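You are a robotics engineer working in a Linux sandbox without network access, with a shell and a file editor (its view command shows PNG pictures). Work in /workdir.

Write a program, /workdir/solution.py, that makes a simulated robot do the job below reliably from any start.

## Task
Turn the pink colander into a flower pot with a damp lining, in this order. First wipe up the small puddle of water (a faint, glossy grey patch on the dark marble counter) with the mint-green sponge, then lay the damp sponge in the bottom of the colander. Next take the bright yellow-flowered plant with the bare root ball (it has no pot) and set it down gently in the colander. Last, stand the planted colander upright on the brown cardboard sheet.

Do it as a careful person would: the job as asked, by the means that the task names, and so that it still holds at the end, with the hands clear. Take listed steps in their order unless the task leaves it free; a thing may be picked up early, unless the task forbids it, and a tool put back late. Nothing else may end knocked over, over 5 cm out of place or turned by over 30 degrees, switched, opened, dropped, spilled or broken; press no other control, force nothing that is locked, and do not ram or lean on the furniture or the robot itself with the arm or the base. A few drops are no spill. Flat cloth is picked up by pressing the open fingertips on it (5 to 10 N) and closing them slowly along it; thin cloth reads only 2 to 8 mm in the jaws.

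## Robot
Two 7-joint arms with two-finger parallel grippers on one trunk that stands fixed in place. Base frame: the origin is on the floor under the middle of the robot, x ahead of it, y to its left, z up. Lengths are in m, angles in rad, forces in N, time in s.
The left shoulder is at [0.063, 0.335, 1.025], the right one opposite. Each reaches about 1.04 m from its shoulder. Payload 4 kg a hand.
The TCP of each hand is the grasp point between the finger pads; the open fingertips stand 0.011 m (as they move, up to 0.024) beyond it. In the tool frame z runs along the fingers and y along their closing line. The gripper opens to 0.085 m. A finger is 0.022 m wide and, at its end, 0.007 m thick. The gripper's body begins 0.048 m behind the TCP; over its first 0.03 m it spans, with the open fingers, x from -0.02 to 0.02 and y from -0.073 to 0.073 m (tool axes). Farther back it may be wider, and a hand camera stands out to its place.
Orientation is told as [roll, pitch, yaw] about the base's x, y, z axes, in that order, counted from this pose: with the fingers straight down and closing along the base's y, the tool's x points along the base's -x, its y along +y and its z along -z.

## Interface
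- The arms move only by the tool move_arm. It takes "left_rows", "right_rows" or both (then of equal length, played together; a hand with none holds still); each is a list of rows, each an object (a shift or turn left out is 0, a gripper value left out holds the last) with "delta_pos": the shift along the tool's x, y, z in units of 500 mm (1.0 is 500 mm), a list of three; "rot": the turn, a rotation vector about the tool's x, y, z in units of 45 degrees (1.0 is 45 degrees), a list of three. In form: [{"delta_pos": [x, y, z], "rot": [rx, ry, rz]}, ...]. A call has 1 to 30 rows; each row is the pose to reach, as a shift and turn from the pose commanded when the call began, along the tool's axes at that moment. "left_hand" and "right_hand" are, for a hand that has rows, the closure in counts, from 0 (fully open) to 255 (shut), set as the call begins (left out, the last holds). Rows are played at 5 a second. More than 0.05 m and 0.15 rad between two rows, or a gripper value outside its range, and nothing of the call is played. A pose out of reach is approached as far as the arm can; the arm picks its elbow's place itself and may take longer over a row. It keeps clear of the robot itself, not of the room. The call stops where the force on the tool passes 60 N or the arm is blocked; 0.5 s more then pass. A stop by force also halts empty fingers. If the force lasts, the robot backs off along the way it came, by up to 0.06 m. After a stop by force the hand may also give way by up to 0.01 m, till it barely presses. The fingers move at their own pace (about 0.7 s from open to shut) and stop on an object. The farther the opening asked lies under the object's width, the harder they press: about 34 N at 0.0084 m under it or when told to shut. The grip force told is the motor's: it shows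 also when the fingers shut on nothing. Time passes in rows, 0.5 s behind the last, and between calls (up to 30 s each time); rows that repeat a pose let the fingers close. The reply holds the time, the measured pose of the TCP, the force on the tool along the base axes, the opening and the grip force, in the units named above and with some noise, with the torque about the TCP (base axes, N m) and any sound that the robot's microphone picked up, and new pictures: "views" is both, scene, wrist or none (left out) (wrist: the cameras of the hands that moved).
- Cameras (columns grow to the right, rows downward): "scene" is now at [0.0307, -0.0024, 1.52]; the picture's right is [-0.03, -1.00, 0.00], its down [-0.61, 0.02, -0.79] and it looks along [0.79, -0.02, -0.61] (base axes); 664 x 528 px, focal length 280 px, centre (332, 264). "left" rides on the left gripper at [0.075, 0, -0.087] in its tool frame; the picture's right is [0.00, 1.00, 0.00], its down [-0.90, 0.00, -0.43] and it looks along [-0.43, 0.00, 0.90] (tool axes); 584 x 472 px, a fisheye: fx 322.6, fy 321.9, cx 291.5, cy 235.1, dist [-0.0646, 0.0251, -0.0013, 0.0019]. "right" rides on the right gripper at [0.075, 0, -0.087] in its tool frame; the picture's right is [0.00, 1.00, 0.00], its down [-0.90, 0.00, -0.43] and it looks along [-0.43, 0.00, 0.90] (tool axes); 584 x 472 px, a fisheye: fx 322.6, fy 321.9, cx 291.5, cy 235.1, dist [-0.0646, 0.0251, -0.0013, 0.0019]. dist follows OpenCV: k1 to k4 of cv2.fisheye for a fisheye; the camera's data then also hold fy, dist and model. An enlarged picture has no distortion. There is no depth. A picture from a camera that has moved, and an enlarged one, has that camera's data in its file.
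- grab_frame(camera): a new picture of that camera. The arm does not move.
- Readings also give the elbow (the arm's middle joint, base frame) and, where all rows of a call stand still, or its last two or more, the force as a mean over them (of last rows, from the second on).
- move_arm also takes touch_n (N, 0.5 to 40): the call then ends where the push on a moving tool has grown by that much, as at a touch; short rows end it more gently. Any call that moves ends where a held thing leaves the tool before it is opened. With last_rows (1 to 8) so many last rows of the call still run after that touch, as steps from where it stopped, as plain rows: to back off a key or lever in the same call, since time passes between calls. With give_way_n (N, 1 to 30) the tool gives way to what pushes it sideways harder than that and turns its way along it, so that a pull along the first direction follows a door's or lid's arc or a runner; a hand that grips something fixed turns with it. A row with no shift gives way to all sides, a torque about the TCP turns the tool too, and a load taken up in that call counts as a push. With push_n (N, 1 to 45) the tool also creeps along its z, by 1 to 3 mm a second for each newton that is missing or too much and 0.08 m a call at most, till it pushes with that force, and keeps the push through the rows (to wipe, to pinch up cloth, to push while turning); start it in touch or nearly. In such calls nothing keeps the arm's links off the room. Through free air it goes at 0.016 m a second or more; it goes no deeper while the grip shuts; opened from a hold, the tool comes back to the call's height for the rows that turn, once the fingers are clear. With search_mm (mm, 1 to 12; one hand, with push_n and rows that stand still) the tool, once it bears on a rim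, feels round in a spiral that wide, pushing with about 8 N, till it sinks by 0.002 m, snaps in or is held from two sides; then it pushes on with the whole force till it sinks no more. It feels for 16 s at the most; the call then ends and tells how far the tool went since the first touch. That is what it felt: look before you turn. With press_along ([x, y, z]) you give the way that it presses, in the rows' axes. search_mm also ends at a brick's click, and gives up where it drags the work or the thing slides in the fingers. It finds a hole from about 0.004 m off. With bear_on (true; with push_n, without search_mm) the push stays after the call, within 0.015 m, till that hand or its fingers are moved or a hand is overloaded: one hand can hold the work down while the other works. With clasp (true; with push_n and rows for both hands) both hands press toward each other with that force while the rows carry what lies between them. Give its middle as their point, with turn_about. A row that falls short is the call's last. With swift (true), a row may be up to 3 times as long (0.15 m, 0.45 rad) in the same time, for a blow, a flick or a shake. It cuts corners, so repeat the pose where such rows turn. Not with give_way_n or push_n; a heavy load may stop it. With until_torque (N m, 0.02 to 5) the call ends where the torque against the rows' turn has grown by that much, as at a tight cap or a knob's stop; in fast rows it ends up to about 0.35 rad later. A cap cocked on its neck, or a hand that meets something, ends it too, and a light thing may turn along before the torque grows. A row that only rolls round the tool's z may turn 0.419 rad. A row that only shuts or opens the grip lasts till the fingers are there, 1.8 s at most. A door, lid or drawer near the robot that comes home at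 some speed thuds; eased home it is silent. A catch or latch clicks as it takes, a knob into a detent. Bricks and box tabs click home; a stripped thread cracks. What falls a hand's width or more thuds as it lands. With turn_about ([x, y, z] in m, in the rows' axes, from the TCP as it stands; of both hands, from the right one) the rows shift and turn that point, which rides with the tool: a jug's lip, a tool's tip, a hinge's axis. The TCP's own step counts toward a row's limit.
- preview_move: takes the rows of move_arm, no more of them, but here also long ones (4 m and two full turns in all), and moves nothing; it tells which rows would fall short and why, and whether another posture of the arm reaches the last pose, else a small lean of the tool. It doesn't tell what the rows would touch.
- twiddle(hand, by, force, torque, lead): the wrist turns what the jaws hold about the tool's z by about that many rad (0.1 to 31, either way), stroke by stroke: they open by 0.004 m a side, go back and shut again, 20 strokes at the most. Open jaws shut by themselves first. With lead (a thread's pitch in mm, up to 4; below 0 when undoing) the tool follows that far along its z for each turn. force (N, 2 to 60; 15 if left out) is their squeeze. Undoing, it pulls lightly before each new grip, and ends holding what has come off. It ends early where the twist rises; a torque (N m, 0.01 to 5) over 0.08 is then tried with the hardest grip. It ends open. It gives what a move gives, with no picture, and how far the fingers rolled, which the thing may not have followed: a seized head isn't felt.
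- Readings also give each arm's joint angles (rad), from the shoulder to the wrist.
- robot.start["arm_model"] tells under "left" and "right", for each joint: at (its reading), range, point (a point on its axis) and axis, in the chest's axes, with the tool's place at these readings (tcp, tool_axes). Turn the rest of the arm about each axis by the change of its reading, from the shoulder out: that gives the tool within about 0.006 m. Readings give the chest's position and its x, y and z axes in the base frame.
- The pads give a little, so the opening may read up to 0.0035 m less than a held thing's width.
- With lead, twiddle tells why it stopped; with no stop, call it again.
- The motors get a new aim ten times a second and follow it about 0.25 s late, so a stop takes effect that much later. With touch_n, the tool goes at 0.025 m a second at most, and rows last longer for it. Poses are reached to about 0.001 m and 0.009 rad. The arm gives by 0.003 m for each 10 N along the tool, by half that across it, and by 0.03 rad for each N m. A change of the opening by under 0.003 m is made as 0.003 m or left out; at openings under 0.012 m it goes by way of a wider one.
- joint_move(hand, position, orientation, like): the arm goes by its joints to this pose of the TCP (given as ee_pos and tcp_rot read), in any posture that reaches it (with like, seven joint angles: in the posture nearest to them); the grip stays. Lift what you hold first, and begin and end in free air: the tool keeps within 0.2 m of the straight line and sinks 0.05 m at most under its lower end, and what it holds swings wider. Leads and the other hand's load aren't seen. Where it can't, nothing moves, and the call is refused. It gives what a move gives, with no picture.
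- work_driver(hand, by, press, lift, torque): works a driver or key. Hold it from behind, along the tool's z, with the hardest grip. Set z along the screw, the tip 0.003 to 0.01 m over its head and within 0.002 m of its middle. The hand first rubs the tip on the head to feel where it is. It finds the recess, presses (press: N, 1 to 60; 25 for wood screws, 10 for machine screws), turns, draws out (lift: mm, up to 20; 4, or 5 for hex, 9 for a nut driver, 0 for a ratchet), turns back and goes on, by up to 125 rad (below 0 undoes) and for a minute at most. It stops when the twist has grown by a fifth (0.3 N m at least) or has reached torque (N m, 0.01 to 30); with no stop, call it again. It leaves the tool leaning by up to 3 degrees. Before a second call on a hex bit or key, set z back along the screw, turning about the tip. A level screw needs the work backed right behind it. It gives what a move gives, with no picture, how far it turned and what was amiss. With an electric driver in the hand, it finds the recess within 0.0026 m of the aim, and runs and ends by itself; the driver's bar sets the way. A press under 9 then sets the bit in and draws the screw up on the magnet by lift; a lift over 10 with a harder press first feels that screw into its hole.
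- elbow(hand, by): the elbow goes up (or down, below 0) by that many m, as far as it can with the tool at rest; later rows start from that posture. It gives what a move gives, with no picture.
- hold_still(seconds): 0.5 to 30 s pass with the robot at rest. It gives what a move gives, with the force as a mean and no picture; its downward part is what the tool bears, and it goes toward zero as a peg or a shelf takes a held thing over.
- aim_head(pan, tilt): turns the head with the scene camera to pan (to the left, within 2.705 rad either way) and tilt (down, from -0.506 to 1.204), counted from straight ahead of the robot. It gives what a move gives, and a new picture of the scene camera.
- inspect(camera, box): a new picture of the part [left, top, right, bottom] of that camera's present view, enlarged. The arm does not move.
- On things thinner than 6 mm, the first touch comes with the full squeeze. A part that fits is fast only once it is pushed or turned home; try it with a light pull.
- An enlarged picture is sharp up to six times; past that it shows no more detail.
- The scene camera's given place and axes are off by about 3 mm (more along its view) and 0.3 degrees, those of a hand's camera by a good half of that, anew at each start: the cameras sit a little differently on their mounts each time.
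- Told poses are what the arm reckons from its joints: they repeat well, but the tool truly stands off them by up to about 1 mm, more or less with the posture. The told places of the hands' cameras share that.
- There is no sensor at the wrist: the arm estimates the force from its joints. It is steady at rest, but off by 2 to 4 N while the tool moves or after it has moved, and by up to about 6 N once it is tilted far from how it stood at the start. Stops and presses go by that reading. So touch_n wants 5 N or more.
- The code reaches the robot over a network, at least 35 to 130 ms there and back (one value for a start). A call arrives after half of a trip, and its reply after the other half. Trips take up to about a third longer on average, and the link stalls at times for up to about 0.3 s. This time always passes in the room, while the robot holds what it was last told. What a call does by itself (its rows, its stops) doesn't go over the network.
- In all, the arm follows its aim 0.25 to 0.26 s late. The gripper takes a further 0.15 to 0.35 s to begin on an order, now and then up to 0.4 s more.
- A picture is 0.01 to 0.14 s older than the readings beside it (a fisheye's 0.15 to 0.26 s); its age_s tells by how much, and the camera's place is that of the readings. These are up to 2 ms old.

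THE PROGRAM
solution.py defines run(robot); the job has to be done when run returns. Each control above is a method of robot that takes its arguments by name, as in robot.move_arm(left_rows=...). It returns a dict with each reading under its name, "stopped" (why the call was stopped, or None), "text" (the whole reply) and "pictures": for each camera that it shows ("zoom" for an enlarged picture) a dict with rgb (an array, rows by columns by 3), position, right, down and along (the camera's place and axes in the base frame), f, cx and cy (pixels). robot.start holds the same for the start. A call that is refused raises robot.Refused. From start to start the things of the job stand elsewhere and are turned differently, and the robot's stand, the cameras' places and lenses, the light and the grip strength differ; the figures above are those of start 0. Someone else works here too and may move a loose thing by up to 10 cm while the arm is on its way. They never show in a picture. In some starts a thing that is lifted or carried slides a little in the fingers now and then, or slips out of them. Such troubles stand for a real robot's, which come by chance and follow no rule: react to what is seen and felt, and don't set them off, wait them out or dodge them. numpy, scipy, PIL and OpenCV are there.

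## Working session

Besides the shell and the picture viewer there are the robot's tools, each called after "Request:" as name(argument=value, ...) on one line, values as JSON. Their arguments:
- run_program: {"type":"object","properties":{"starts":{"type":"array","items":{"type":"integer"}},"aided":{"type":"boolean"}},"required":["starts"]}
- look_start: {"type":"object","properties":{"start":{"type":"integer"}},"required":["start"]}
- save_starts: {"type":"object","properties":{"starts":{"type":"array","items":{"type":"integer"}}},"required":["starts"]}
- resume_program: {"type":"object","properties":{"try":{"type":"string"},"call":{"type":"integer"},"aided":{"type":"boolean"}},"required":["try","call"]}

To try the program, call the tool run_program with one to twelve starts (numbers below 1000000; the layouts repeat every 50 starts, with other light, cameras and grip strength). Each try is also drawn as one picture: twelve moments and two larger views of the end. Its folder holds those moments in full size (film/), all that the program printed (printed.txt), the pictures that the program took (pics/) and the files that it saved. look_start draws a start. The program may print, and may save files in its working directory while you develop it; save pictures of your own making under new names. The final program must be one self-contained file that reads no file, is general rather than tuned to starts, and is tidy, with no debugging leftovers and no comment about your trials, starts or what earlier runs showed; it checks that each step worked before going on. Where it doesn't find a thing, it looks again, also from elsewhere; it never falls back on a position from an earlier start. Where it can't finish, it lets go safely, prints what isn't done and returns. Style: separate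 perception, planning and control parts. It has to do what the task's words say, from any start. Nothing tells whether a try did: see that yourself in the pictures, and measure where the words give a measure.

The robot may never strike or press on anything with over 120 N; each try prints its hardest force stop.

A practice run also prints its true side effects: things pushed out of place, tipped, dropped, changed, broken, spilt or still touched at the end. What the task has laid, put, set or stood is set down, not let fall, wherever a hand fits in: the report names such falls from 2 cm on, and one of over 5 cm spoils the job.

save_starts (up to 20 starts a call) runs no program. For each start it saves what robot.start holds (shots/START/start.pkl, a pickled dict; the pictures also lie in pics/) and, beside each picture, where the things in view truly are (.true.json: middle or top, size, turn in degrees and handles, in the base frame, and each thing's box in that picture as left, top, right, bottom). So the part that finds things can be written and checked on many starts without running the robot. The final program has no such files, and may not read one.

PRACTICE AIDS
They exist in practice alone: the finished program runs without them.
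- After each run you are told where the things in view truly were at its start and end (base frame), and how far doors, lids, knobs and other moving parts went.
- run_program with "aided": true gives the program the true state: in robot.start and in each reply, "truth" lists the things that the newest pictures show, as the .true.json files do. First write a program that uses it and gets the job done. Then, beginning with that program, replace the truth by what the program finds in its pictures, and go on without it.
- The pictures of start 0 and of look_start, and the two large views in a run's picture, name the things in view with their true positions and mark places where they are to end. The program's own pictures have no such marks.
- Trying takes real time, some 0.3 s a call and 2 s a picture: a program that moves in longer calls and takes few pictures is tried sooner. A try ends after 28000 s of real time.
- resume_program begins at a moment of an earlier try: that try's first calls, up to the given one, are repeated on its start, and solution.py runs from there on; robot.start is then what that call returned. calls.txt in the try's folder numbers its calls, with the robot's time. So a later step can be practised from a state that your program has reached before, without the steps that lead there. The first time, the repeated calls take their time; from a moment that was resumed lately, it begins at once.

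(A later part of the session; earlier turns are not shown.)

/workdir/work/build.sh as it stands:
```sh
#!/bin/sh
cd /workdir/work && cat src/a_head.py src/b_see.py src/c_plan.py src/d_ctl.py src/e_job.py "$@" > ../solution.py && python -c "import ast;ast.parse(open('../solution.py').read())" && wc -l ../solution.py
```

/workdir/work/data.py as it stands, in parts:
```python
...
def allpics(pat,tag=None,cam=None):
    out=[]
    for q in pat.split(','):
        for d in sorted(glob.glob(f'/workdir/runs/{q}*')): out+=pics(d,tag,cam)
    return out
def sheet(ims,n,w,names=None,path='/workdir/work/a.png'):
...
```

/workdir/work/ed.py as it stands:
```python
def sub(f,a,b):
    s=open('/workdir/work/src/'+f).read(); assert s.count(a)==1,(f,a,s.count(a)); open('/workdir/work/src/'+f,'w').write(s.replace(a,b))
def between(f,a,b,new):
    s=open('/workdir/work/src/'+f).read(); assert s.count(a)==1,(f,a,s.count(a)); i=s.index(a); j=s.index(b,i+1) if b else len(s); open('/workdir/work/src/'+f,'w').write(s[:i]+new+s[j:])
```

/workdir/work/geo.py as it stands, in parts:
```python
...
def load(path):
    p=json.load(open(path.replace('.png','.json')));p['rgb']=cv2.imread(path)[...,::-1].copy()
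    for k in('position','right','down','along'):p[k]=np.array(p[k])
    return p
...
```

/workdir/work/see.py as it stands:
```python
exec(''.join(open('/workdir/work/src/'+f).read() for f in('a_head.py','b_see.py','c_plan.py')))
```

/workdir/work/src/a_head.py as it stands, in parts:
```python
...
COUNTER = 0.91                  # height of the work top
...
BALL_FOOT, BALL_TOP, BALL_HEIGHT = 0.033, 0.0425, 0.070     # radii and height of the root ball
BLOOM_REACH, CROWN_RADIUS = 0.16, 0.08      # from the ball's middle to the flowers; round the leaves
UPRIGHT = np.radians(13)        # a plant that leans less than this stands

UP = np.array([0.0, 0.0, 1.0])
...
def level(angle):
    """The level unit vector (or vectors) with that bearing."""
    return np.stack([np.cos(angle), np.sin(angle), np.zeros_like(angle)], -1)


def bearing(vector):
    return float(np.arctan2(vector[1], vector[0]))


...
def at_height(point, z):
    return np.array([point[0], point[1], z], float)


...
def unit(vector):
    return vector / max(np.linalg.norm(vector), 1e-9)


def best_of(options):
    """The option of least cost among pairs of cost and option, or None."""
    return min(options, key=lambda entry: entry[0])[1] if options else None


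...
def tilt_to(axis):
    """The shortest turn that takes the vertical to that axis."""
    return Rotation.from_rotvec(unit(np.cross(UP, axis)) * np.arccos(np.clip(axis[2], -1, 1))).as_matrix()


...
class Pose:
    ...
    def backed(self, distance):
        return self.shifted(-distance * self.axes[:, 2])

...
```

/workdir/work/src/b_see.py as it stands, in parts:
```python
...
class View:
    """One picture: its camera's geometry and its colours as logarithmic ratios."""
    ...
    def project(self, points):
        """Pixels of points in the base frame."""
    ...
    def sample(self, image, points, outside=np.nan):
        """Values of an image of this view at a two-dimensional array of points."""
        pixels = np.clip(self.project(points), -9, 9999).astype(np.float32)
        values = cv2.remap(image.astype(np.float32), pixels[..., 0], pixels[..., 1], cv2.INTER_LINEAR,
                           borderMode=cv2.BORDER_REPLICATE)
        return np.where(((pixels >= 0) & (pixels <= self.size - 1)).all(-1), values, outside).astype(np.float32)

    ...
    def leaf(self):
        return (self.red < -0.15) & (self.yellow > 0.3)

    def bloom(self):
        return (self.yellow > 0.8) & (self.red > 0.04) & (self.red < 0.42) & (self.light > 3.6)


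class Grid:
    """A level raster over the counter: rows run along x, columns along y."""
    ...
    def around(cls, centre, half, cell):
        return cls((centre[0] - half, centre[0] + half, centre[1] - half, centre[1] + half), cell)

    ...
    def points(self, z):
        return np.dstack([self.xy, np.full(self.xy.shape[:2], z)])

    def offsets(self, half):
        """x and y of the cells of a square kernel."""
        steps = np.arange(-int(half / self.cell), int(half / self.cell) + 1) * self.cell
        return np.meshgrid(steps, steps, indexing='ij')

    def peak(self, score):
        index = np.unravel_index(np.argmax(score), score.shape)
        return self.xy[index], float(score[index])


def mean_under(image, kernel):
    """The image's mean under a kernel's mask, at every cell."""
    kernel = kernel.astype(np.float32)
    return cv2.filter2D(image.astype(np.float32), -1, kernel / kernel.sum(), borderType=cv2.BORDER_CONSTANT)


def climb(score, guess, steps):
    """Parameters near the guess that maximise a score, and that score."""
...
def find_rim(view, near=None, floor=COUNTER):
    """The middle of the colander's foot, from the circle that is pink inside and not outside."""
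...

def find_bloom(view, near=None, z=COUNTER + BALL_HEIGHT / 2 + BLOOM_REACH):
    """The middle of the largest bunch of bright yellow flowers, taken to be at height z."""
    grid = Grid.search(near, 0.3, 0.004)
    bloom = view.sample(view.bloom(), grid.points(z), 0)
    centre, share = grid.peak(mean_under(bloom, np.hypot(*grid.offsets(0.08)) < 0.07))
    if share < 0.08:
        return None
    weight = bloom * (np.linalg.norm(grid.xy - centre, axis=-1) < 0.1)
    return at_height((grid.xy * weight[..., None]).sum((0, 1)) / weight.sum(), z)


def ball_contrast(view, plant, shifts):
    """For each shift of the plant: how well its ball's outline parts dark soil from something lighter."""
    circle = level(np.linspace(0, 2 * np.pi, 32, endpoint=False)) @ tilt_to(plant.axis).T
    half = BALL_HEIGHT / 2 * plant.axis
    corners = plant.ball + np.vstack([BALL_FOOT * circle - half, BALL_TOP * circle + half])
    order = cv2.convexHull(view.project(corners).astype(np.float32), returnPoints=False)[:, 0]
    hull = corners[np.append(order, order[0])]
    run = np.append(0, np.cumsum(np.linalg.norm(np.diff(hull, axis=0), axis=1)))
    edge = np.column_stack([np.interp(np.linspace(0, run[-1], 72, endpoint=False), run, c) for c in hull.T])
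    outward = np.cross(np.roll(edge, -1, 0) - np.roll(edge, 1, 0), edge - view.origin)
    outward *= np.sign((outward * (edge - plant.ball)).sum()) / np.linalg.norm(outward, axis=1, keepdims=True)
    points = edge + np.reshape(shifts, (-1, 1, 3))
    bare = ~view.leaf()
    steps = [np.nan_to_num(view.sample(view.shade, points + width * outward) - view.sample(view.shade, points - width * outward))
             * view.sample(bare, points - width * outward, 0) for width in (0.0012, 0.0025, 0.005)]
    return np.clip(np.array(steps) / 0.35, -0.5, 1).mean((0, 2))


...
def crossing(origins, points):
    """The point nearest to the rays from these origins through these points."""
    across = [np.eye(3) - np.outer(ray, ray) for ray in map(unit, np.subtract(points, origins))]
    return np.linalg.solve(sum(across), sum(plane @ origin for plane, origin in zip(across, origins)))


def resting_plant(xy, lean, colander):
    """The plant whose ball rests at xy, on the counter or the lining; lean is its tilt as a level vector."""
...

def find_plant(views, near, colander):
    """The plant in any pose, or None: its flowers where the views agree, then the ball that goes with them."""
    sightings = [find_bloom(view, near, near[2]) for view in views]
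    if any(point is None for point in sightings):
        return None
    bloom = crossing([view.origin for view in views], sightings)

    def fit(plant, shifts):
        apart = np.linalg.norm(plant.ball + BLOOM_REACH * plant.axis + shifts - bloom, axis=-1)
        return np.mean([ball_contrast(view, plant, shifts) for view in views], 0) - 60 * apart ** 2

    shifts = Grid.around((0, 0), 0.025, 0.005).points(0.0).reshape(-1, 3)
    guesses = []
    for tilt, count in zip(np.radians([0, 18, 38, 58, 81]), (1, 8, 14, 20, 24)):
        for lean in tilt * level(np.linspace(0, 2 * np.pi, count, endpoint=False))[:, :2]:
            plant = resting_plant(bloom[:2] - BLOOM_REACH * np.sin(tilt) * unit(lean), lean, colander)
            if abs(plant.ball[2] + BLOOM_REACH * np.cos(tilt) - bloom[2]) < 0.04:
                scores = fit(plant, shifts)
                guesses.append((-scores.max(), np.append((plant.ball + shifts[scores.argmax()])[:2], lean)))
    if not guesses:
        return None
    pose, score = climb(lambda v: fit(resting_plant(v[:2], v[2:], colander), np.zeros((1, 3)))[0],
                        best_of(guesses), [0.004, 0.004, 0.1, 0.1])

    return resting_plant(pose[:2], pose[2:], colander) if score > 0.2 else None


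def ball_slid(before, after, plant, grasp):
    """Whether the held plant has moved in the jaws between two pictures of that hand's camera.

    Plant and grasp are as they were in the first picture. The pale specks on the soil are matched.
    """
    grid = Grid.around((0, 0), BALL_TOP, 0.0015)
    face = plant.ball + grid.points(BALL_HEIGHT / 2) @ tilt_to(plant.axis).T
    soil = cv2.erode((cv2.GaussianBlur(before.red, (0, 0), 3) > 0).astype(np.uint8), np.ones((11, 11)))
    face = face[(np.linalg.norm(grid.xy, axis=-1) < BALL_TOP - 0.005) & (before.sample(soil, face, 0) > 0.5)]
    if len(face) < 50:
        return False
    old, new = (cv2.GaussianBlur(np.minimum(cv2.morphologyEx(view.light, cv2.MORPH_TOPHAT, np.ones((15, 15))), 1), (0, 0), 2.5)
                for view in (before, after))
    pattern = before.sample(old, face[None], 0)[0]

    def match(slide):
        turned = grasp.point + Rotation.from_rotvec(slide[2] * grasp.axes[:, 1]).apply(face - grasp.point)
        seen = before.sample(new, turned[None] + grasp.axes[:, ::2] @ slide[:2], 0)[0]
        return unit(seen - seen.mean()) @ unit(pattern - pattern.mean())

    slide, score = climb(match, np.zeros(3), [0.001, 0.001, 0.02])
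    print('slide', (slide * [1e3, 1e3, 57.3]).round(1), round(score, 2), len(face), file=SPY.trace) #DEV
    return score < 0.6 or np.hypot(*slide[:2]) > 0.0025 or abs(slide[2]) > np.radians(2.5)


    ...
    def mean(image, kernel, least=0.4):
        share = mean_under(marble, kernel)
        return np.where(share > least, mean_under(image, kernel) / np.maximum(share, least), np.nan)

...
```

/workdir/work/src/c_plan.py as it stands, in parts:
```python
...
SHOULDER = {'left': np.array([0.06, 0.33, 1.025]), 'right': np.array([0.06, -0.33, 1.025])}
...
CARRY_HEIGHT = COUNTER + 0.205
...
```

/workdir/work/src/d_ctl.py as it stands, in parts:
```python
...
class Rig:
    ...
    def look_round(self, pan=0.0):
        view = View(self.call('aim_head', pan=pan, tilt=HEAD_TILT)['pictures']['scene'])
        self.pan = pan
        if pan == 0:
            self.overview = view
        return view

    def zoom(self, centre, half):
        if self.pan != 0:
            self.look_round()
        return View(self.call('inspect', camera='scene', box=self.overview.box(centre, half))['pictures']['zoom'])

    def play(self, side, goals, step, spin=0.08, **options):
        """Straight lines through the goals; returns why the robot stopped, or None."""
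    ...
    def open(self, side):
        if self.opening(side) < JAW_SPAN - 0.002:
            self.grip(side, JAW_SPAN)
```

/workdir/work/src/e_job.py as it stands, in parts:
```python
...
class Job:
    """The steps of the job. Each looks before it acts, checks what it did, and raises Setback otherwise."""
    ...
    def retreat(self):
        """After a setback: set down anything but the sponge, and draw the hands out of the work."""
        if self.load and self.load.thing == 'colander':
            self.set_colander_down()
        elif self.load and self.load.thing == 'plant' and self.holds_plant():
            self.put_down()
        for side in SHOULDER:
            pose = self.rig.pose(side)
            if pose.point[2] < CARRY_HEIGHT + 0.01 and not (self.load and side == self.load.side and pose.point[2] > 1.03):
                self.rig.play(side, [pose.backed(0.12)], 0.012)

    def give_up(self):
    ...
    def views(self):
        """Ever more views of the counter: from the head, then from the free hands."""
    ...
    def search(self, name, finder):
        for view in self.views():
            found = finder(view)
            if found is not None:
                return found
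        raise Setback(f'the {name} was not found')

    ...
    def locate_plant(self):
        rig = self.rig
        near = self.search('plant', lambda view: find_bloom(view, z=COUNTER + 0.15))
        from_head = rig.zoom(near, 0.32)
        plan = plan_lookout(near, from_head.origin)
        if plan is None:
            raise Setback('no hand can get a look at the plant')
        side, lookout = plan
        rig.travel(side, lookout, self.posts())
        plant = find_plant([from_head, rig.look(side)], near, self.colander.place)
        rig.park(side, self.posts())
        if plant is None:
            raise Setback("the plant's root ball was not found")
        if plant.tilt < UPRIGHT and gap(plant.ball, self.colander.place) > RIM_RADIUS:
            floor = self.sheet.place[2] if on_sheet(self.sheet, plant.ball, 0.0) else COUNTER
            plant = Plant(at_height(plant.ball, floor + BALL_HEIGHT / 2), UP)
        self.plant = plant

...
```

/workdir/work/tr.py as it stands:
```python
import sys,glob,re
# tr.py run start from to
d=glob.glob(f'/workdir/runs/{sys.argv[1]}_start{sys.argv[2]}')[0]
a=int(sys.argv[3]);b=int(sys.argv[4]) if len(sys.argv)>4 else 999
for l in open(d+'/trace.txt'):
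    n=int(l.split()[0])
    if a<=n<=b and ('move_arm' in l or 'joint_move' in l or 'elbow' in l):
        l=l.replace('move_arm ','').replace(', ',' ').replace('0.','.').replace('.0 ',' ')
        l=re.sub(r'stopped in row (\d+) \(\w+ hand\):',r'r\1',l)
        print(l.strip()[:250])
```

Request:
run_program(starts=[3,7,10,11,12], aided=true)

```text
start 3: the program ran to its end; ended at 558 s after 281 calls; force stops 0; side effects: none; picture: runs/040_start3/film.png
truly, at the start (base frame, m): mint sponge middle [0.5, -0.32, 0.922]; colander middle [0.469, -0.054, 0.976], turned -88.0 degrees; yellow kalanchoe middle [0.429, 0.388, 1.023], turned -101.0 degrees; spray card top [0.825, 0.074, 0.913], turned 9.0 degrees
truly, at the end (base frame, m): mint sponge middle [0.469, -0.052, 0.963]; colander middle [0.469, -0.054, 0.976], turned -88.0 degrees; yellow kalanchoe middle [0.599, 0.422, 0.957], turned -69.0 degrees; spray card top [0.825, 0.074, 0.913], turned 9.0 degrees; rain boot middle [0.23, -0.9, 1.096], turned -70.0 degrees; lid middle [0.46, -0.75, 1.087], turned 90.0 degrees; spray paint can middle [0.46, -0.75, 0.998], turned 90.0 degrees; cream kalanchoe middle [0.501, 0.748, 1.032], turned 90.0 degrees; nursery pot middle [0.514, 0.635, 0.958], turned 90.0 degrees; nursery pot middle [0.514, 0.746, 0.958], turned 90.0 degrees
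Setback: the plant has slid in the jaws.
   at 71 pot.check
Setback: the plant has slid in the jaws.
   at 101 pot.check
Setback: the plant has slid in the jaws.
   at 132 pot.check
Setback: stopped in row 13 (right hand): the held thing left the tool; the commanded pose is now the measured one.
   at 164 pot
Setback: the plant's root ball was not found.
   at 185 locate_plant
Setback: the plant's root ball was not found.
   at 201 locate_plant
Setback: the plant's root ball was not found.
   at 217 locate_plant
Setback: the plant's root ball was not found.
   at 233 locate_plant
Setback: the plant's root ball was not found.
   at 249 locate_plant
Setback: the plant's root ball was not found.
   at 265 locate_plant
Setback: the plant's root ball was not found.
   at 281 locate_plant
Not done: set the plant in the colander; stand the colander on the cardboard.
steps wipe line retreat pot retreat pot retreat pot retreat pot retreat
END min[0.469, -0.052, 0.963] tNone col[0.469, -0.054, 0.976] t0 yel[0.599, 0.422, 0.957] t81

start 7: the program ran to its end; ended at 247 s after 127 calls; force stops 0; side effects: none; picture: runs/040_start7/film.png
truly, at the start (base frame, m): mint sponge middle [0.5, -0.42, 0.922]; colander middle [0.466, -0.1, 0.976], turned 79.0 degrees; yellow kalanchoe middle [0.419, 0.289, 1.023], turned 53.0 degrees; spray card top [0.851, 0.051, 0.913], turned 75.0 degrees
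truly, at the end (base frame, m): mint sponge middle [0.862, 0.051, 0.96]; colander middle [0.864, 0.052, 0.98], turned 79.0 degrees; yellow kalanchoe middle [0.849, 0.062, 1.084], turned 65.0 degrees; spray card top [0.851, 0.051, 0.913], turned 75.0 degrees; lid middle [0.46, -0.85, 1.087], turned 90.0 degrees; rain boot middle [0.23, -1.0, 1.096], turned -70.0 degrees; spray paint can middle [0.46, -0.85, 0.998], turned 90.0 degrees; cream kalanchoe middle [0.501, 0.648, 1.032], turned 90.0 degrees; orange mini rose middle [0.503, 0.768, 1.043], turned 90.0 degrees; nursery pot middle [0.514, 0.646, 0.958], turned 90.0 degrees
truly, parts that move: plant mister trigger turns from 0 (shut) to 20 (open) degrees: -0 at the start, -0 to -0 on the way, -0 at the end; kitchen scale tare button slides from 0 (shut) to 2 (open) mm: -0 at the start, -0 to -0 on the way, -0 at the end
The job is done.
steps wipe line retreat pot stand retreat
END min[0.862, 0.051, 0.96] tNone col[0.864, 0.052, 0.98] t0 yel[0.849, 0.062, 1.084] t1

start 10: the program ran to its end; ended at 259 s after 129 calls; force stops 0; side effects: none; picture: runs/040_start10/film.png
truly, at the start (base frame, m): mint sponge middle [0.5, -0.37, 0.922]; colander middle [0.478, 0.005, 0.976], turned 77.0 degrees; yellow kalanchoe middle [0.572, 0.413, 1.023], turned 158.0 degrees; spray card top [0.871, 0.134, 0.913], turned 98.0 degrees
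truly, at the end (base frame, m): mint sponge middle [0.87, 0.13, 0.961]; colander middle [0.875, 0.132, 0.98], turned 75.0 degrees; yellow kalanchoe middle [0.881, 0.116, 1.083], turned 174.0 degrees; spray card top [0.871, 0.134, 0.913], turned 98.0 degrees; lid middle [0.46, -0.8, 1.087], turned 90.0 degrees; rain boot middle [0.23, -0.95, 1.096], turned -70.0 degrees; spray paint can middle [0.46, -0.8, 0.998], turned 90.0 degrees; cream kalanchoe middle [0.501, 0.698, 1.032], turned 90.0 degrees; nursery pot middle [0.514, 0.696, 0.958], turned 90.0 degrees
truly, parts that move: plant mister trigger turns from 0 (shut) to 20 (open) degrees: -0 at the start, -0 to -0 on the way, -0 at the end; kitchen scale tare button slides from 0 (shut) to 2 (open) mm: -0 at the start, -0 to -0 on the way, -0 at the end
The job is done.
steps wipe line retreat pot stand retreat
END min[0.87, 0.13, 0.961] tNone col[0.875, 0.132, 0.98] t0 yel[0.881, 0.116, 1.083] t5

start 11: the program ran to its end; ended at 249 s after 127 calls; force stops 0; side effects: none; picture: runs/040_start11/film.png
truly, at the start (base frame, m): mint sponge middle [0.45, -0.32, 0.922]; colander middle [0.419, 0.065, 0.976], turned 91.0 degrees; yellow kalanchoe middle [0.414, 0.423, 1.023], turned 68.0 degrees; spray card top [0.808, 0.089, 0.913], turned 1.0 degrees
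truly, at the end (base frame, m): mint sponge middle [0.799, 0.103, 0.961]; colander middle [0.799, 0.101, 0.98], turned 87.0 degrees; yellow kalanchoe middle [0.784, 0.107, 1.084], turned 66.0 degrees; spray card top [0.808, 0.089, 0.913], turned 1.0 degrees; lid middle [0.41, -0.75, 1.087], turned 90.0 degrees; rain boot middle [0.18, -0.9, 1.096], turned -70.0 degrees; spray paint can middle [0.41, -0.75, 0.998], turned 90.0 degrees; cream kalanchoe middle [0.451, 0.748, 1.032], turned 90.0 degrees; nursery pot middle [0.464, 0.635, 0.958], turned 90.0 degrees; nursery pot middle [0.464, 0.746, 0.958], turned 90.0 degrees; orange mini rose middle [0.453, 0.868, 1.043], turned 90.0 degrees; leopard print shoe middle [0.46, -0.61, 0.931], turned 65.0 degrees; nursery pot middle [0.464, 0.857, 0.958], turned 90.0 degrees
The job is done.
steps wipe line retreat pot stand retreat
END min[0.799, 0.103, 0.961] tNone col[0.799, 0.101, 0.98] t0 yel[0.784, 0.107, 1.084] t4

start 12: the program ran to its end; ended at 361 s after 190 calls; force stops 0; side effects: kalanchoe yellow was dropped, not set down; picture: runs/040_start12/film.png
truly, at the start (base frame, m): mint sponge middle [0.45, -0.37, 0.922]; colander middle [0.428, 0.026, 0.976], turned 77.0 degrees; yellow kalanchoe middle [0.507, 0.42, 1.023], turned -108.0 degrees; spray card top [0.805, 0.102, 0.913], turned 91.0 degrees
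truly, at the end (base frame, m): mint sponge middle [0.429, 0.026, 0.963]; colander middle [0.428, 0.026, 0.976], turned 77.0 degrees; yellow kalanchoe middle [0.642, 0.413, 0.958], turned -114.0 degrees; spray card top [0.805, 0.102, 0.913], turned 91.0 degrees; lid middle [0.41, -0.8, 1.087], turned 90.0 degrees; rain boot middle [0.18, -0.95, 1.096], turned -70.0 degrees; spray paint can middle [0.41, -0.8, 0.998], turned 90.0 degrees; cream kalanchoe middle [0.451, 0.698, 1.032], turned 90.0 degrees; orange mini rose middle [0.452, 0.819, 1.043], turned 90.0 degrees; nursery pot middle [0.464, 0.696, 0.958], turned 90.0 degrees; nursery pot middle [0.464, 0.585, 0.958], turned 90.0 degrees; nursery pot middle [0.464, 0.807, 0.958], turned 90.0 degrees; leopard print shoe middle [0.46, -0.66, 0.931], turned 65.0 degrees; flower box middle [0.525, 0.697, 0.979], turned 90.0 degrees
Setback: stopped in row 11 (right hand): the held thing left the tool; the commanded pose is now the measured one.
   at 73 pot
Setback: the plant's root ball was not found.
   at 94 locate_plant
Setback: the plant's root ball was not found.
   at 110 locate_plant
Setback: the plant's root ball was not found.
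   at 126 locate_plant
Setback: the plant's root ball was not found.
   at 142 locate_plant
Setback: the plant's root ball was not found.
   at 158 locate_plant
Setback: the plant's root ball was not found.
   at 174 locate_plant
Setback: the plant's root ball was not found.
   at 190 locate_plant
Not done: set the plant in the colander; stand the colander on the cardboard.
steps wipe line retreat pot retreat
END min[0.429, 0.026, 0.963] tNone col[0.428, 0.026, 0.976] t0 yel[0.642, 0.413, 0.958] t81
```

```bash
cd /workdir/work; grep -H slide ../runs/040*/trace.txt | sed 's/.*runs.//; s/.trace.txt//'; sed -i 's/^    n=int(l.split()\[0\])/    if l.startswith("slide"): continue\n    n=int(l.split()[0])/' tr.py; python tr.py 040 3 62 76 | cut -c1-200;  python tr.py 040 3 157 168| cut -c1-200; python tr.py 040 12 65 77| cut -c1-200
```

```text
040_start10:slide [ 0.3 -0.2  0.1] 0.98 327
040_start10:slide [ 0.1 -0.4 -0.4] 0.98 327
040_start10:slide [ 0.3 -0.2  0.1] 0.98 327
040_start11:slide [-0.  -0.1  0. ] 0.99 1053
040_start11:slide [-0.1 -0.  -0. ] 0.99 1053
040_start11:slide [ 0.  -0.   0.1] 0.99 1053
040_start12:slide [0.  0.1 0. ] 0.98 862
040_start3:slide [ 3.9 -0.9 -1.4] 0.83 1005
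040_start3:slide [ 2.8 -6.6  3.8] 0.18 781
040_start3:slide [ 6.  -3.  -1.7] 0.92 874
040_start3:slide [-0.   0.1  0.2] 0.99 1122
040_start7:slide [-0.1 -0.  -0.1] 0.99 1084
040_start7:slide [0.  0.  0.1] 0.98 1084
040_start7:slide [-0.  -0.1 -0.2] 0.98 1084
63 123.5 pot.take_plant r [.385 .3371 .964] F [-.9 1.9 -.9] w .0852 g  q [1.1 .7 - 1.8 -.1 -.7 .1] | co[.469 -.054 .976] -88 t0 ye[.429 .388 1.023] -101 t0
65 124.5 pot.take_plant r [.3827 .3371 .9627] F [.7 1.8 -1.6] w .0852 g .1 q [1.1 .7 - 1.8 -.2 -.7 .1] | co[.469 -.054 .976] -88 t0 ye[.429 .388 1.023] -101 t0
66 128.5 pot.take_plant r [.4112 .3897 .9524] F [1.8 1.4 -3.6] w .0852 g  q [1.1 .8 - 1.6 -.1 -.6 .1] | co[.469 -.054 .976] -88 t0 ye[.429 .388 1.023] -101 t0
67 13.3 pot.take_plant r [.4113 .3907 .9537] F [.7 .7 -2.7] w .0816 g 35.3 q [1.1 .8 - 1.6 -.1 -.6 .1] | co[.469 -.054 .976] -88 t0 ye[.427 .39 1.023] -10 t0
69 132.4 pot.take_plant r [.4111 .3906 .9677] F [.4 .4 -5.5] w .0816 g 35.1 q [1.1 .8 - 1.6 -.2 -.5 .1] | co[.469 -.054 .976] -88 t0 ye[.427 .391 1.037] -10 t0
70 135.4 pot.take_plant r [.4113 .3907 1.1158] F [1.8 2.4 -3.1] w .0809 g 32.9 q [1.2 .6 .1 1.5 -.2 -.2 .2] | co[.469 -.054 .976] -88 t0 ye[.428 .392 1.187] -98 t1
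72 139.4 retreat.put_down r [.4122 .3903 .9772] F [-.7 1.6 -2.8] w .0775 g 3.6 q [1.1 .8 - 1.6 -.2 -.5 .1] | co[.469 -.054 .976] -88 t0 ye[.431 .396 1.056] -94 t1
73 141.6 retreat.put_down r [.4122 .3906 .9515] F [1.5 3.1 -2.1] w .0775 g 3.4 q [1.1 .8 - 1.6 -.2 -.5 .1] | co[.469 -.054 .976] -88 t0 ye[.431 .396 1.03] -94 t1
74 143.4 retreat.put_down r [.4121 .3906 .9516] F [-.8 1.2 .5] w .0852 g .2 q [1.1 .9 - 1.6 -.2 -.6 .1] | co[.469 -.054 .976] -88 t0 ye[.431 .397 1.023] -94 t0
75 149.6 retreat.put_down r [.3572 .2914 1.0245] F [1.8 3.3 -2.8] w .0852 g  q [1.1 .5 - 2 -.2 -.6 .1] | co[.469 -.054 .976] -88 t0 ye[.431 .397 1.023] -94 t0
76 152.8 retreat r [.3031 .1928 1.0663] F [.5 2.6 -2.0] w .0852 g .1 q [1.2 .3 - 2.3 -.2 -.6 .1] | co[.469 -.054 .976] -88 t0 ye[.431 .397 1.023] -94 t0
157 325.2 pot.take_plant r [.3773 .3401 .9648] F [1.5 3.2 .0] w .0852 g  q [1.1 .7 - 1.8 - -.7 .0] | co[.469 -.054 .976] -88 t0 ye[.426 .399 1.023] -9 t0
158 329.2 pot.take_plant r [.4047 .3952 .9526] F [1.2 1.5 -1.0] w .0852 g .4 q [1.1 .8 - 1.6 - -.5 .0] | co[.469 -.054 .976] -88 t0 ye[.425 .4 1.023] -9 t0
159 331.2 pot.take_plant r [.405 .395 .9532] F [1.1 1.4 1.3] w .0804 g 32.7 q [1.1 .8 - 1.6 - -.5 .0] | co[.469 -.054 .976] -88 t0 ye[.423 .402 1.023] -89 t0
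161 333.1 pot.take_plant r [.4042 .3956 .9666] F [2.2 3 -3.5] w .0804 g 32.7 q [1.1 .8 - 1.6 - -.5 .0] | co[.469 -.054 .976] -88 t0 ye[.422 .402 1.036] -89 t0
162 336.1 pot.take_plant r [.4039 .395 1.1163] F [1.1 1.8 -3.2] w .0804 g 32.7 q [1.1 .6  1.5 -.1 -.2 .1] | co[.469 -.054 .976] -88 t0 ye[.422 .401 1.186] -89 t1
164 339.6 pot r [.4462 .1397 1.1157] F [2.3 1.8 1.1] w .0703 g .1 q [.2 .3 -.6 2.1 .6 -.4 -.3] | co[.469 -.054 .976] -88 t0 ye[.627 .397 .962] -46 t73 STOP r13 the held thing left the tool; the comman
165 342.6 retreat r [.3934 .0399 1.157] F [1.6 3.7 -3.2] w .0703 g .1 q [-.2 -.1 -.6 2.2 1.3 -.6 -1.0] | co[.469 -.054 .976] -88 t0 ye[.599 .422 .957] -68 t81
166 345.1 survey.clear_hands joint_move r [.6227 -.2709 1.2397] F [.9 2.7 -1.7] w .0703 g  q [-.4 - -.4 2 1 -.1 -.8] |
167 347.6 survey.clear_hands joint_move r [.5526 -.5904 1.2719] F [.3 5 -1.7] w .0703 g .1 q [-.5 -.1 -.2 1.7 .7 .5 -.5] |
168 351.5 survey.clear_hands joint_move r [.2188 -.6864 1.2803] F [2.1 1.1 .8] w .0703 g  q [-1.2 - - 1.2 - 1.6 .0] |
66 129.1 pot.take_plant r [.4528 .3767 .9635] F [-.8 2.4 -.2] w .0853 g  q [1.2 .8 - 1.6 -.6 -.6 .4] | co[.428 .026 .976] 77 t0 ye[.507 .42 1.023] -108 t0
67 133.3 pot.take_plant r [.493 .4235 .9521] F [.2 1.6 -2.5] w .0853 g  q [1.2 1  1.3 -.7 -.4 .5] | co[.428 .026 .976] 77 t0 ye[.508 .421 1.023] -108 t1
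68 135.1 pot.take_plant r [.493 .4233 .9534] F [.3 2 -.4] w .0813 g 32.5 q [1.2 1  1.3 -.7 -.4 .5] | co[.428 .026 .976] 77 t0 ye[.508 .421 1.023] -108 t1
70 137.1 pot.take_plant r [.4936 .4237 .9676] F [.2 3 -3.5] w .0813 g 33.1 q [1.2 .9 .1 1.3 -.7 -.4 .5] | co[.428 .026 .976] 77 t0 ye[.509 .421 1.037] -107 t1
71 14.1 pot.take_plant r [.4925 .4236 1.116] F [.8 1.9 -2.9] w .0813 g 32.8 q [1.5 .8 .7 1.2 -1.1 .1 .6] | co[.428 .026 .976] 77 t0 ye[.508 .421 1.185] -107 t1
73 143 pot r [.4629 .2253 1.1152] F [.4 2.8 -.7] w .0704 g  q [.6 .4 -.5 1.9 -.2 -.3 .4] | co[.428 .026 .976] 77 t0 ye[.648 .392 .968] -84 t81 STOP r11 the held thing left the tool; the commanded pose
74 146.1 retreat r [.4004 .1309 1.1557] F [.3 2.3 1.0] w .0704 g .1 q [.1 .1 -.8 2.1 .1 -.3 .0] | co[.428 .026 .976] 77 t0 ye[.642 .413 .958] -114 t81
75 147.5 survey.clear_hands joint_move r [.4776 .0528 1.2198] F [.1 2.3 -.7] w .0704 g .1 q [ - -.7 2  -.1 .1] |
76 15.8 survey.clear_hands joint_move r [.5694 -.4437 1.2332] F [.5 -1.4 .8] w .0704 g  q [-.4 - -.2 1.6  .7 .0] |
77 154 survey.clear_hands joint_move r [.218 -.6867 1.2799] F [-1.6 -1 1.7] w .0704 g .1 q [-1.1 -.1 .1 1.2  1.6 .0] |
```

```bash
cd /workdir/work; python - <<'EOF'
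from data import *
P=[]
for r in('040_start3','040_start12'):
    P+=allpics(r,'locate_plant')[-2:]
sheet([p['rgb'] for p in P],2,640,[p['run'] for p in P])
EOF
```

```text
(no output)
```

View /workdir/work/a.png

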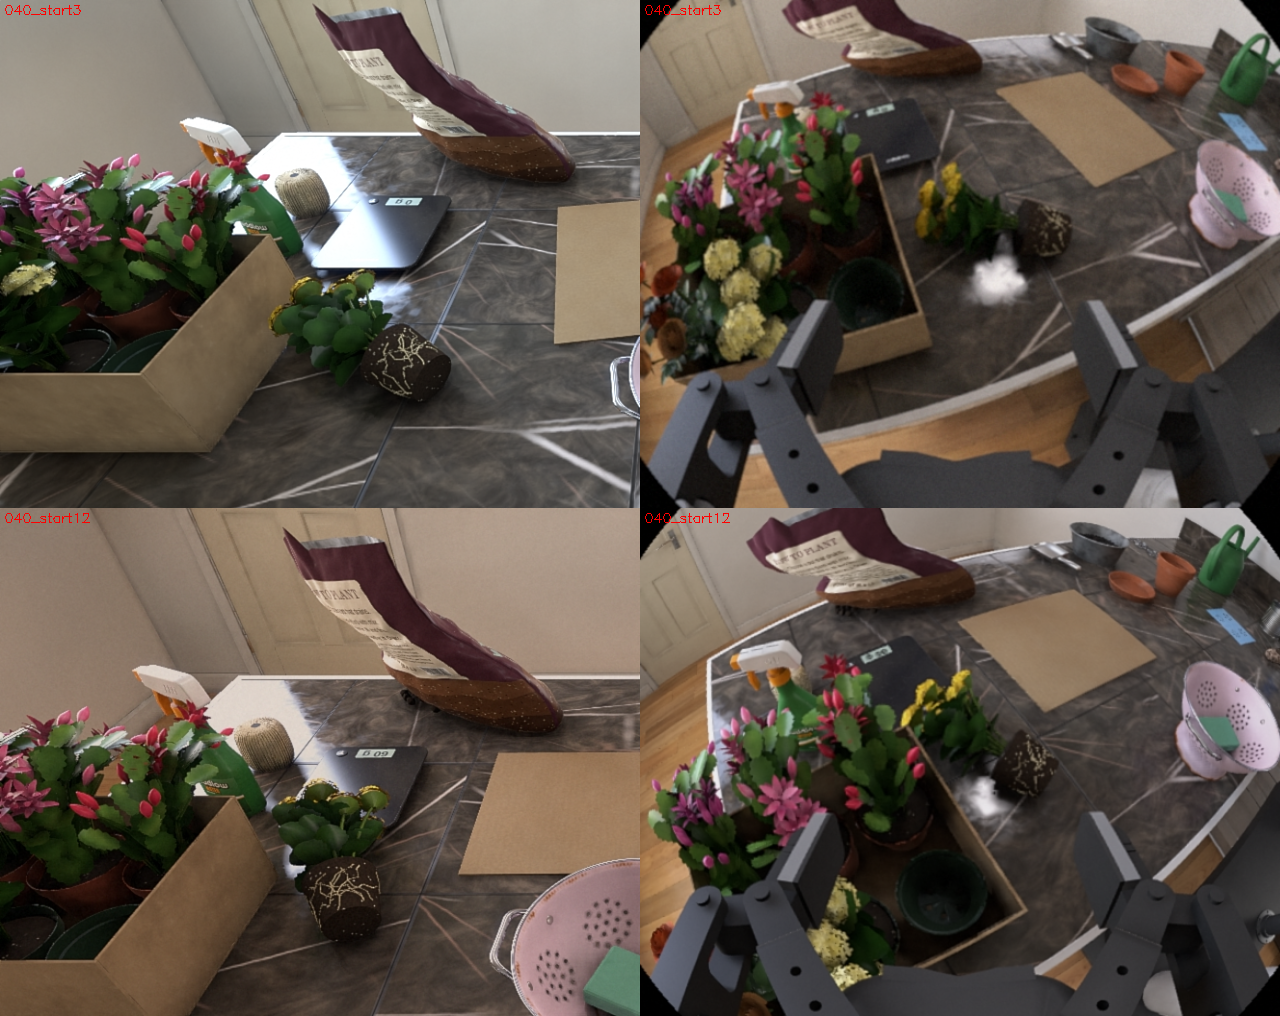

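```bash
cd /workdir/work; sed -n '/^17[0-9] \|^18[0-5] /p' ../runs/040_start3/trace.txt | cut -c1-110; python - <<'EOF'
from data import *
exec(open('see.py').read())
for r in('040_start3','040_start12'):
    P=allpics(r,'locate_plant*')[-5:]
    print(P[0]['truth']['yellow kalanchoe'])
    for p in P:
        v=View(p);g=Grid.search(None,.3,.004)
        o=[]
        for m,z in((v.bloom(),1.06),(v.bloom(),.97),(v.leaf(),.97)):
            c,s=g.peak(mean_under(v.sample(m,g.points(z),0),np.hypot(*g.offsets(.08))<.07));o+=[c.round(2),round(s,2)]
        print(p['tag'],p['cam'],*o)
EOF
```

```text
170 354.4 survey.search.views aim_head
171 None survey inspect
172 356.0 search.views aim_head
173 357.2 locate_plant.search.views aim_head
174 358.7 locate_plant.search.views aim_head
175 360.4 locate_plant.search.views aim_head
176 364.0 locate_plant.search.views joint_move l [0.5603, 0.329, 1.2693] F [2.5, -1.4, -1.4] w 0.0852 g 0.2 q 
177 None locate_plant.search.views grab_frame
178 367.9 locate_plant.search.views joint_move l [0.2179, 0.6859, 1.2799] F [0.5, -0.9, -1.1] w 0.0852 g 0.1 q
179 369.4 locate_plant aim_head
180 None locate_plant inspect
181 372.8 locate_plant joint_move l [0.2786, 0.5792, 1.2878] F [0.7, -1.2, -2.1] w 0.0852 g 0.1 q [-1.2, -0.2,
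182 375.9 locate_plant joint_move l [0.3471, 0.5722, 1.28] F [2.9, -1.3, -1.6] w 0.0852 g 0.0 q [-1.3, 0.0, 0.
183 None locate_plant grab_frame
184 379.3 locate_plant joint_move l [0.2768, 0.5791, 1.2885] F [1.3, -0.8, -1.8] w 0.0852 g 0.0 q [-1.3, -0.2,
185 382.5 locate_plant joint_move l [0.2187, 0.6863, 1.2801] F [0.2, 0.7, -1.7] w 0.0852 g 0.1 q [-1.3, -0.0, 
{'name': 'yellow kalanchoe', 'centre': [0.599, 0.422, 0.957], 'size': [0.104, 0.141, 0.225], 'yaw': -69.0, 'tilt': 81, 'foot_top_z': [0.878, 1.036]}
locate_plant.search.views scene [0.51 0.41] 0.0 [0.62 0.5 ] 0.0 [0.6  0.46] 0.59
locate_plant.search.views left [0.6  0.44] 0.12 [0.64 0.5 ] 0.19 [0.61 0.46] 0.38
locate_plant scene [0.49 0.45] 0.01 [0.6  0.54] 0.01 [0.61 0.48] 0.77
locate_plant zoom [0.52 0.43] 0.03 [0.63 0.52] 0.05 [0.61 0.48] 0.78
locate_plant left [0.56 0.49] 0.13 [0.65 0.5 ] 0.21 [ 0.83 -0.6 ] 0.91
{'name': 'yellow kalanchoe', 'centre': [0.642, 0.413, 0.958], 'size': [0.104, 0.141, 0.225], 'yaw': -114.0, 'tilt': 81, 'foot_top_z': [0.881, 1.034]}
locate_plant.search.views scene [0.58 0.35] 0.01 [0.7  0.44] 0.01 [0.68 0.44] 0.55
locate_plant.search.views left [0.66 0.42] 0.13 [0.72 0.46] 0.22 [0.67 0.45] 0.55
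locate_plant scene [0.58 0.38] 0.0 [0.71 0.46] 0.01 [0.68 0.45] 0.68
locate_plant zoom [0.58 0.38] 0.01 [0.73 0.46] 0.02 [0.68 0.45] 0.73
locate_plant left [0.64 0.47] 0.13 [0.73 0.44] 0.2 [0.69 0.56] 0.68
```

```bash
cd /workdir/work; python - <<'EOF'
from ed import *
sub('a_head.py','''BLOOM_REACH, CROWN_RADIUS = 0.16, 0.08      # from the ball's middle to the flowers; round the leaves
UPRIGHT = np.radians(13)        # a plant that leans less than this stands
''','''LEAF_REACH, BLOOM_REACH = 0.10, 0.16        # from the ball's middle to the leaves and to the flowers
CROWN_RADIUS = 0.08
UPRIGHT = np.radians(13)        # a plant that leans less than this stands
LYING = np.radians(81)          # the lean of a plant that lies on the counter
''')
between('b_see.py','def find_bloom','def ball_contrast','''def find_patch(view, mask, grid, z, least):
    """The middle of the largest crown-sized patch of a mask, taken to be at height z."""
    seen = view.sample(mask, grid.points(z), 0)
    centre, share = grid.peak(mean_under(seen, np.hypot(*grid.offsets(0.08)) < 0.07))
    if share < least:
        return None
    weight = seen * (np.linalg.norm(grid.xy - centre, axis=-1) < 0.1)
    return at_height((grid.xy * weight[..., None]).sum((0, 1)) / weight.sum(), z)


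def find_bloom(view, near=None, z=COUNTER + BALL_HEIGHT / 2 + BLOOM_REACH):
    """The middle of the largest bunch of bright yellow flowers, taken to be at height z."""
    return find_patch(view, view.bloom(), Grid.search(near, 0.3, 0.004), z, 0.08)


def find_lying_crown(view):
    """The middle of the leaves of a plant that lies between the things at either side of the work."""
    return find_patch(view, view.leaf() | view.bloom(), Grid((0.30, 1.06, -0.48, 0.62), 0.004), COUNTER + 0.06, 0.3)


def find_crown(view):
    bloom = find_bloom(view, z=COUNTER + 0.15)
    return find_lying_crown(view) if bloom is None else bloom


''')
between('b_see.py','def find_plant','def ball_slid','''def plant_under(views, mark, reach, slack, tilts, colander):
    """The resting plant whose ball fits the views best and whose axis meets the mark at that reach, or None."""
    def fit(plant, shifts):
        apart = np.linalg.norm(plant.ball + reach * plant.axis + shifts - mark, axis=-1)
        return np.mean([ball_contrast(view, plant, shifts) for view in views], 0) - 0.1 * (apart / slack) ** 2

    shifts = Grid.around((0, 0), 0.025, 0.005).points(0.0).reshape(-1, 3)
    guesses = []
    for tilt in tilts:
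        for lean in tilt * level(np.linspace(0, 2 * np.pi, 1 + int(23 * np.sin(tilt)), endpoint=False))[:, :2]:
            plant = resting_plant(mark[:2] - reach * np.sin(tilt) * unit(lean), lean, colander)
            if abs(plant.ball[2] + reach * np.cos(tilt) - mark[2]) < 0.04:
                scores = fit(plant, shifts)
                guesses.append((-scores.max(), np.append((plant.ball + shifts[scores.argmax()])[:2], lean)))
    if not guesses:
        return None
    pose, score = climb(lambda v: fit(resting_plant(v[:2], v[2:], colander), np.zeros((1, 3)))[0],
                        best_of(guesses), [0.004, 0.004, 0.1, 0.1])
    print('slide plant', reach, round(score, 2), pose.round(3), file=SPY.trace) #DEV
    return resting_plant(pose[:2], pose[2:], colander) if score > 0.2 else None


def find_plant(views, near, colander):
    """The plant in any pose, or None: from its flowers where all views show them, else from its leaves."""
    sightings = [find_bloom(view, near, near[2]) for view in views]
    plant = None
    if all(point is not None for point in sightings):
        bloom = crossing([view.origin for view in views], sightings)
        plant = plant_under(views, bloom, BLOOM_REACH, 0.04, np.linspace(0, LYING, 5), colander)
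    crown = find_lying_crown(views[0])
    if plant is None and crown is not None:
        plant = plant_under(views, crown, LEAF_REACH, 0.04, [LYING], colander)
    return plant


''')
sub('e_job.py',"self.search('plant', lambda view: find_bloom(view, z=COUNTER + 0.15))","self.search('plant', find_crown)")
EOF
cat >> see.py <<'EOF'
class SPY: trace=open('/dev/null','w')
EOF
cat > t6.py <<'EOF'
from data import *
exec(open('see.py').read())
SPY.trace=sys.stdout
def draw(p,pl):
    v=View(p);im=np.array(p['rgb']).copy()
    if pl is None: return im
    c=level(np.linspace(0,2*np.pi,33))@tilt_to(pl.axis).T;h=BALL_HEIGHT/2*pl.axis
    for L in (pl.ball+BALL_FOOT*c-h,pl.ball+BALL_TOP*c+h,np.array([pl.ball,pl.ball+BLOOM_REACH*pl.axis])):
        cv2.polylines(im,[v.project(L).astype(np.int32)],False,(255,0,0),1)
    return im
if __name__=='__main__':
  ims=[]
  for r in('040_start3','040_start12'):
    P=allpics(r,'locate_plant')[-2:];V=[View(p) for p in P]
    T=P[1]['truth'];near=find_crown(V[0]);pl=find_plant(V,near,at_height(T['colander']['centre'],COUNTER))
    print(near,pl,np.degrees(pl.tilt),np.degrees(bearing(pl.axis)),pl.ball+.078*pl.axis,T['yellow kalanchoe'])
    ims+=[draw(p,pl) for p in P]
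  sheet(ims,2,560)
EOF
python t6.py
```

```text
slide plant 0.1 0.32 [0.542 0.373 0.696 1.211]
[0.60945267 0.48162719 0.97      ] Plant(ball=array([0.54170827, 0.37273283, 0.94855557]), axis=array([0.49061126, 0.8540454 , 0.17293655])) 80.04139942119008 60.12454049370931 [0.57997595 0.43934837 0.96204462] {'name': 'yellow kalanchoe', 'centre': [0.599, 0.422, 0.957], 'size': [0.104, 0.141, 0.225], 'yaw': -69.0, 'tilt': 81, 'foot_top_z': [0.878, 1.036]}
slide plant 0.1 0.46 [0.571 0.393 1.175 0.706]
[0.67664399 0.45178914 0.97      ] Plant(ball=array([0.57109775, 0.39259394, 0.94928989]), axis=array([0.84013092, 0.50476829, 0.19846666])) 78.5526920473043 30.9983318746424 [0.63662796 0.43196586 0.96477028] {'name': 'yellow kalanchoe', 'centre': [0.642, 0.413, 0.958], 'size': [0.104, 0.141, 0.225], 'yaw': -114.0, 'tilt': 81, 'foot_top_z': [0.881, 1.034]}
```

View /workdir/work/a.png

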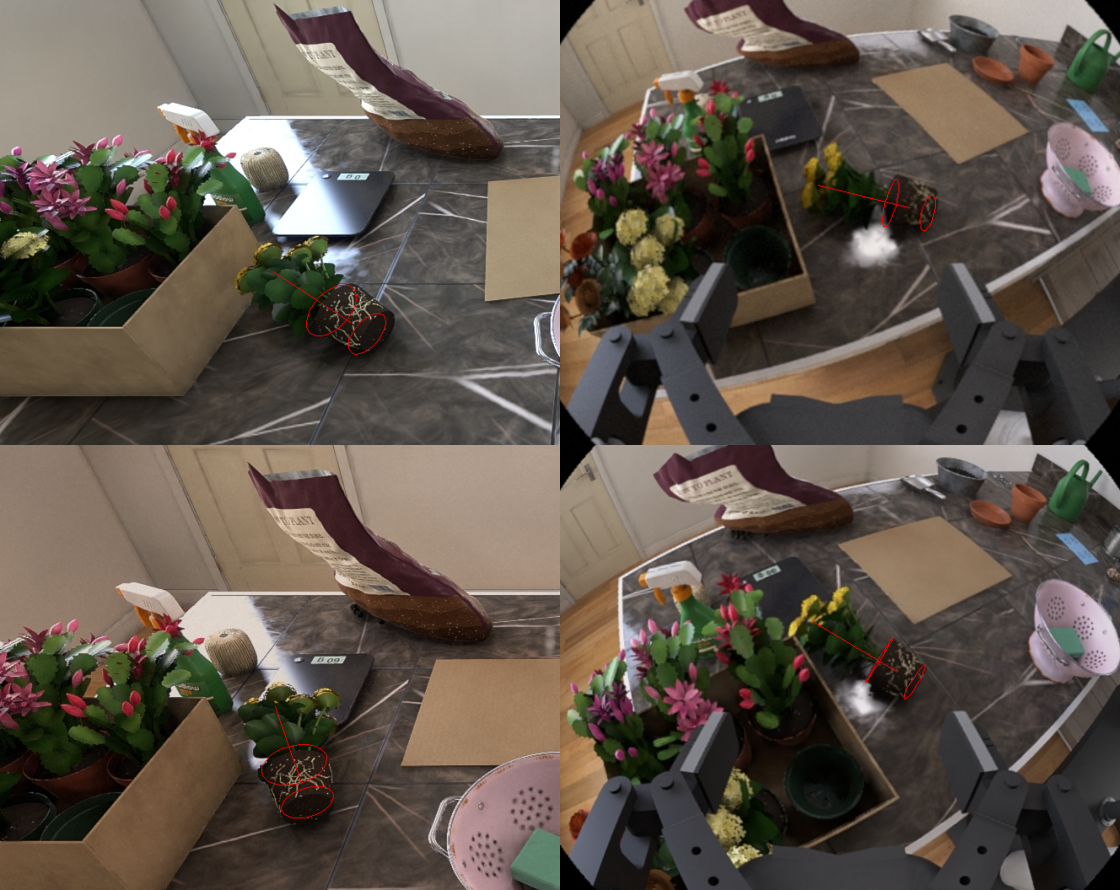

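```bash
cd /workdir/work; cat > x7.py <<'EOF'

_init = Job.__init__
def _preset(self, robot):
    _init(self, robot)
    self.dry = self.lined = True
    self.rig.look_round()
    T = SPY.truth
    self.bench = at_height(T['colander']['centre'], COUNTER)
    C = np.array(T['mint sponge']['corners']) if 'mint sponge' in T else None
    self.lining_yaw = np.radians(55)
    if C is not None:
        self.lining_yaw = bearing(max([C[1] - C[0], C[2] - C[1]], key=np.linalg.norm))
    self.head_error = find_rim(self.rig.zoom(self.bench + 0.1 * UP, 0.18), self.bench) - self.bench
Job.__init__ = _preset
EOF
python - <<'EOF'
from ed import *
sub('e_job.py','''        for side in SHOULDER:
            pose = self.rig.pose(side)
            if pose.point[2] < CARRY_HEIGHT + 0.01 and not (self.load and side == self.load.side and pose.point[2] > 1.03):
                self.rig.play(side, [pose.backed(0.12)], 0.012)
''','''        if self.troubled:
            self.draw_back()

    def draw_back(self):
        for side in SHOULDER:
            pose = self.rig.pose(side)
            if pose.point[2] < CARRY_HEIGHT + 0.01:
                self.rig.play(side, [pose.backed(0.12)], 0.012)
''') if 0 else None
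EOF
./build.sh dev.py x7.py
```

```text
1456 ../solution.py
```

Request:
resume_program(try="040_start3", call=168, aided=true)

```text
start 3: the program ran to its end; ended at 652 s after 144 calls; force stops 0; side effects: none; picture: runs/041_start3/film.png
truly, at the start (base frame, m): mint sponge middle [0.5, -0.32, 0.922]; colander middle [0.469, -0.054, 0.976], turned -88.0 degrees; yellow kalanchoe middle [0.429, 0.388, 1.023], turned -101.0 degrees; spray card top [0.825, 0.074, 0.913], turned 9.0 degrees
truly, at the end (base frame, m): mint sponge middle [0.824, 0.079, 0.961]; colander middle [0.824, 0.078, 0.98], turned -94.0 degrees; yellow kalanchoe middle [0.814, 0.065, 1.083], turned 136.0 degrees; spray card top [0.825, 0.074, 0.913], turned 9.0 degrees; rain boot middle [0.23, -0.9, 1.096], turned -70.0 degrees; lid middle [0.46, -0.75, 1.087], turned 90.0 degrees; spray paint can middle [0.46, -0.75, 0.998], turned 90.0 degrees; cream kalanchoe middle [0.501, 0.748, 1.032], turned 90.0 degrees; nursery pot middle [0.514, 0.635, 0.958], turned 90.0 degrees; nursery pot middle [0.514, 0.746, 0.958], turned 90.0 degrees
truly, parts that move: plant mister trigger turns from 0 (shut) to 20 (open) degrees: -0 at the start, -0 to -0 on the way, -0 at the end
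Setback: the plant has slid in the jaws.
   at 63 pot.check
The job is done.
steps raise_plant retreat pot retreat pot stand retreat
END min[0.824, 0.079, 0.961] tNone col[0.824, 0.078, 0.98] t0 yel[0.814, 0.065, 1.083] t2
```

Request:
resume_program(try="040_start12", call=77, aided=true)

```text
start 12: the program ran to its end; ended at 434 s after 136 calls; force stops 0; side effects: none; picture: runs/042_start12/film.png
truly, at the start (base frame, m): mint sponge middle [0.45, -0.37, 0.922]; colander middle [0.428, 0.026, 0.976], turned 77.0 degrees; yellow kalanchoe middle [0.507, 0.42, 1.023], turned -108.0 degrees; spray card top [0.805, 0.102, 0.913], turned 91.0 degrees
truly, at the end (base frame, m): mint sponge middle [0.8, 0.108, 0.961]; colander middle [0.799, 0.109, 0.98], turned 82.0 degrees; yellow kalanchoe middle [0.787, 0.098, 1.083], turned 156.0 degrees; spray card top [0.805, 0.102, 0.913], turned 91.0 degrees; lid middle [0.41, -0.8, 1.087], turned 90.0 degrees; rain boot middle [0.18, -0.95, 1.096], turned -70.0 degrees; spray paint can middle [0.41, -0.8, 0.998], turned 90.0 degrees; cream kalanchoe middle [0.451, 0.698, 1.032], turned 90.0 degrees; nursery pot middle [0.464, 0.696, 0.958], turned 90.0 degrees; nursery pot middle [0.464, 0.585, 0.958], turned 90.0 degrees; nursery pot middle [0.464, 0.807, 0.958], turned 90.0 degrees; leopard print shoe middle [0.46, -0.66, 0.931], turned 65.0 degrees; flower box middle [0.525, 0.697, 0.979], turned 90.0 degrees
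truly, parts that move: plant mister trigger turns from 0 (shut) to 20 (open) degrees: -0 at the start, -0 to -0 on the way, -0 at the end; kitchen scale tare button slides from 0 (shut) to 2 (open) mm: -0 at the start, -0 to -0 on the way, -0 at the end; right wall cupboard door turns from 0 (shut) to 108 (open) degrees: 0 at the start, 0 to 0 on the way, 0 at the end; left wall cupboard door turns from 0 (shut) to 108 (open) degrees: 0 at the start, 0 to 0 on the way, 0 at the end
Setback: stopped in row 6 (left hand): the held thing left the tool; the commanded pose is now the measured one.
   at 24 raise_plant.take_plant
The job is done.
steps raise_plant retreat raise_plant retreat pot stand retreat
END min[0.8, 0.108, 0.961] tNone col[0.799, 0.109, 0.98] t0 yel[0.787, 0.098, 1.083] t3
```

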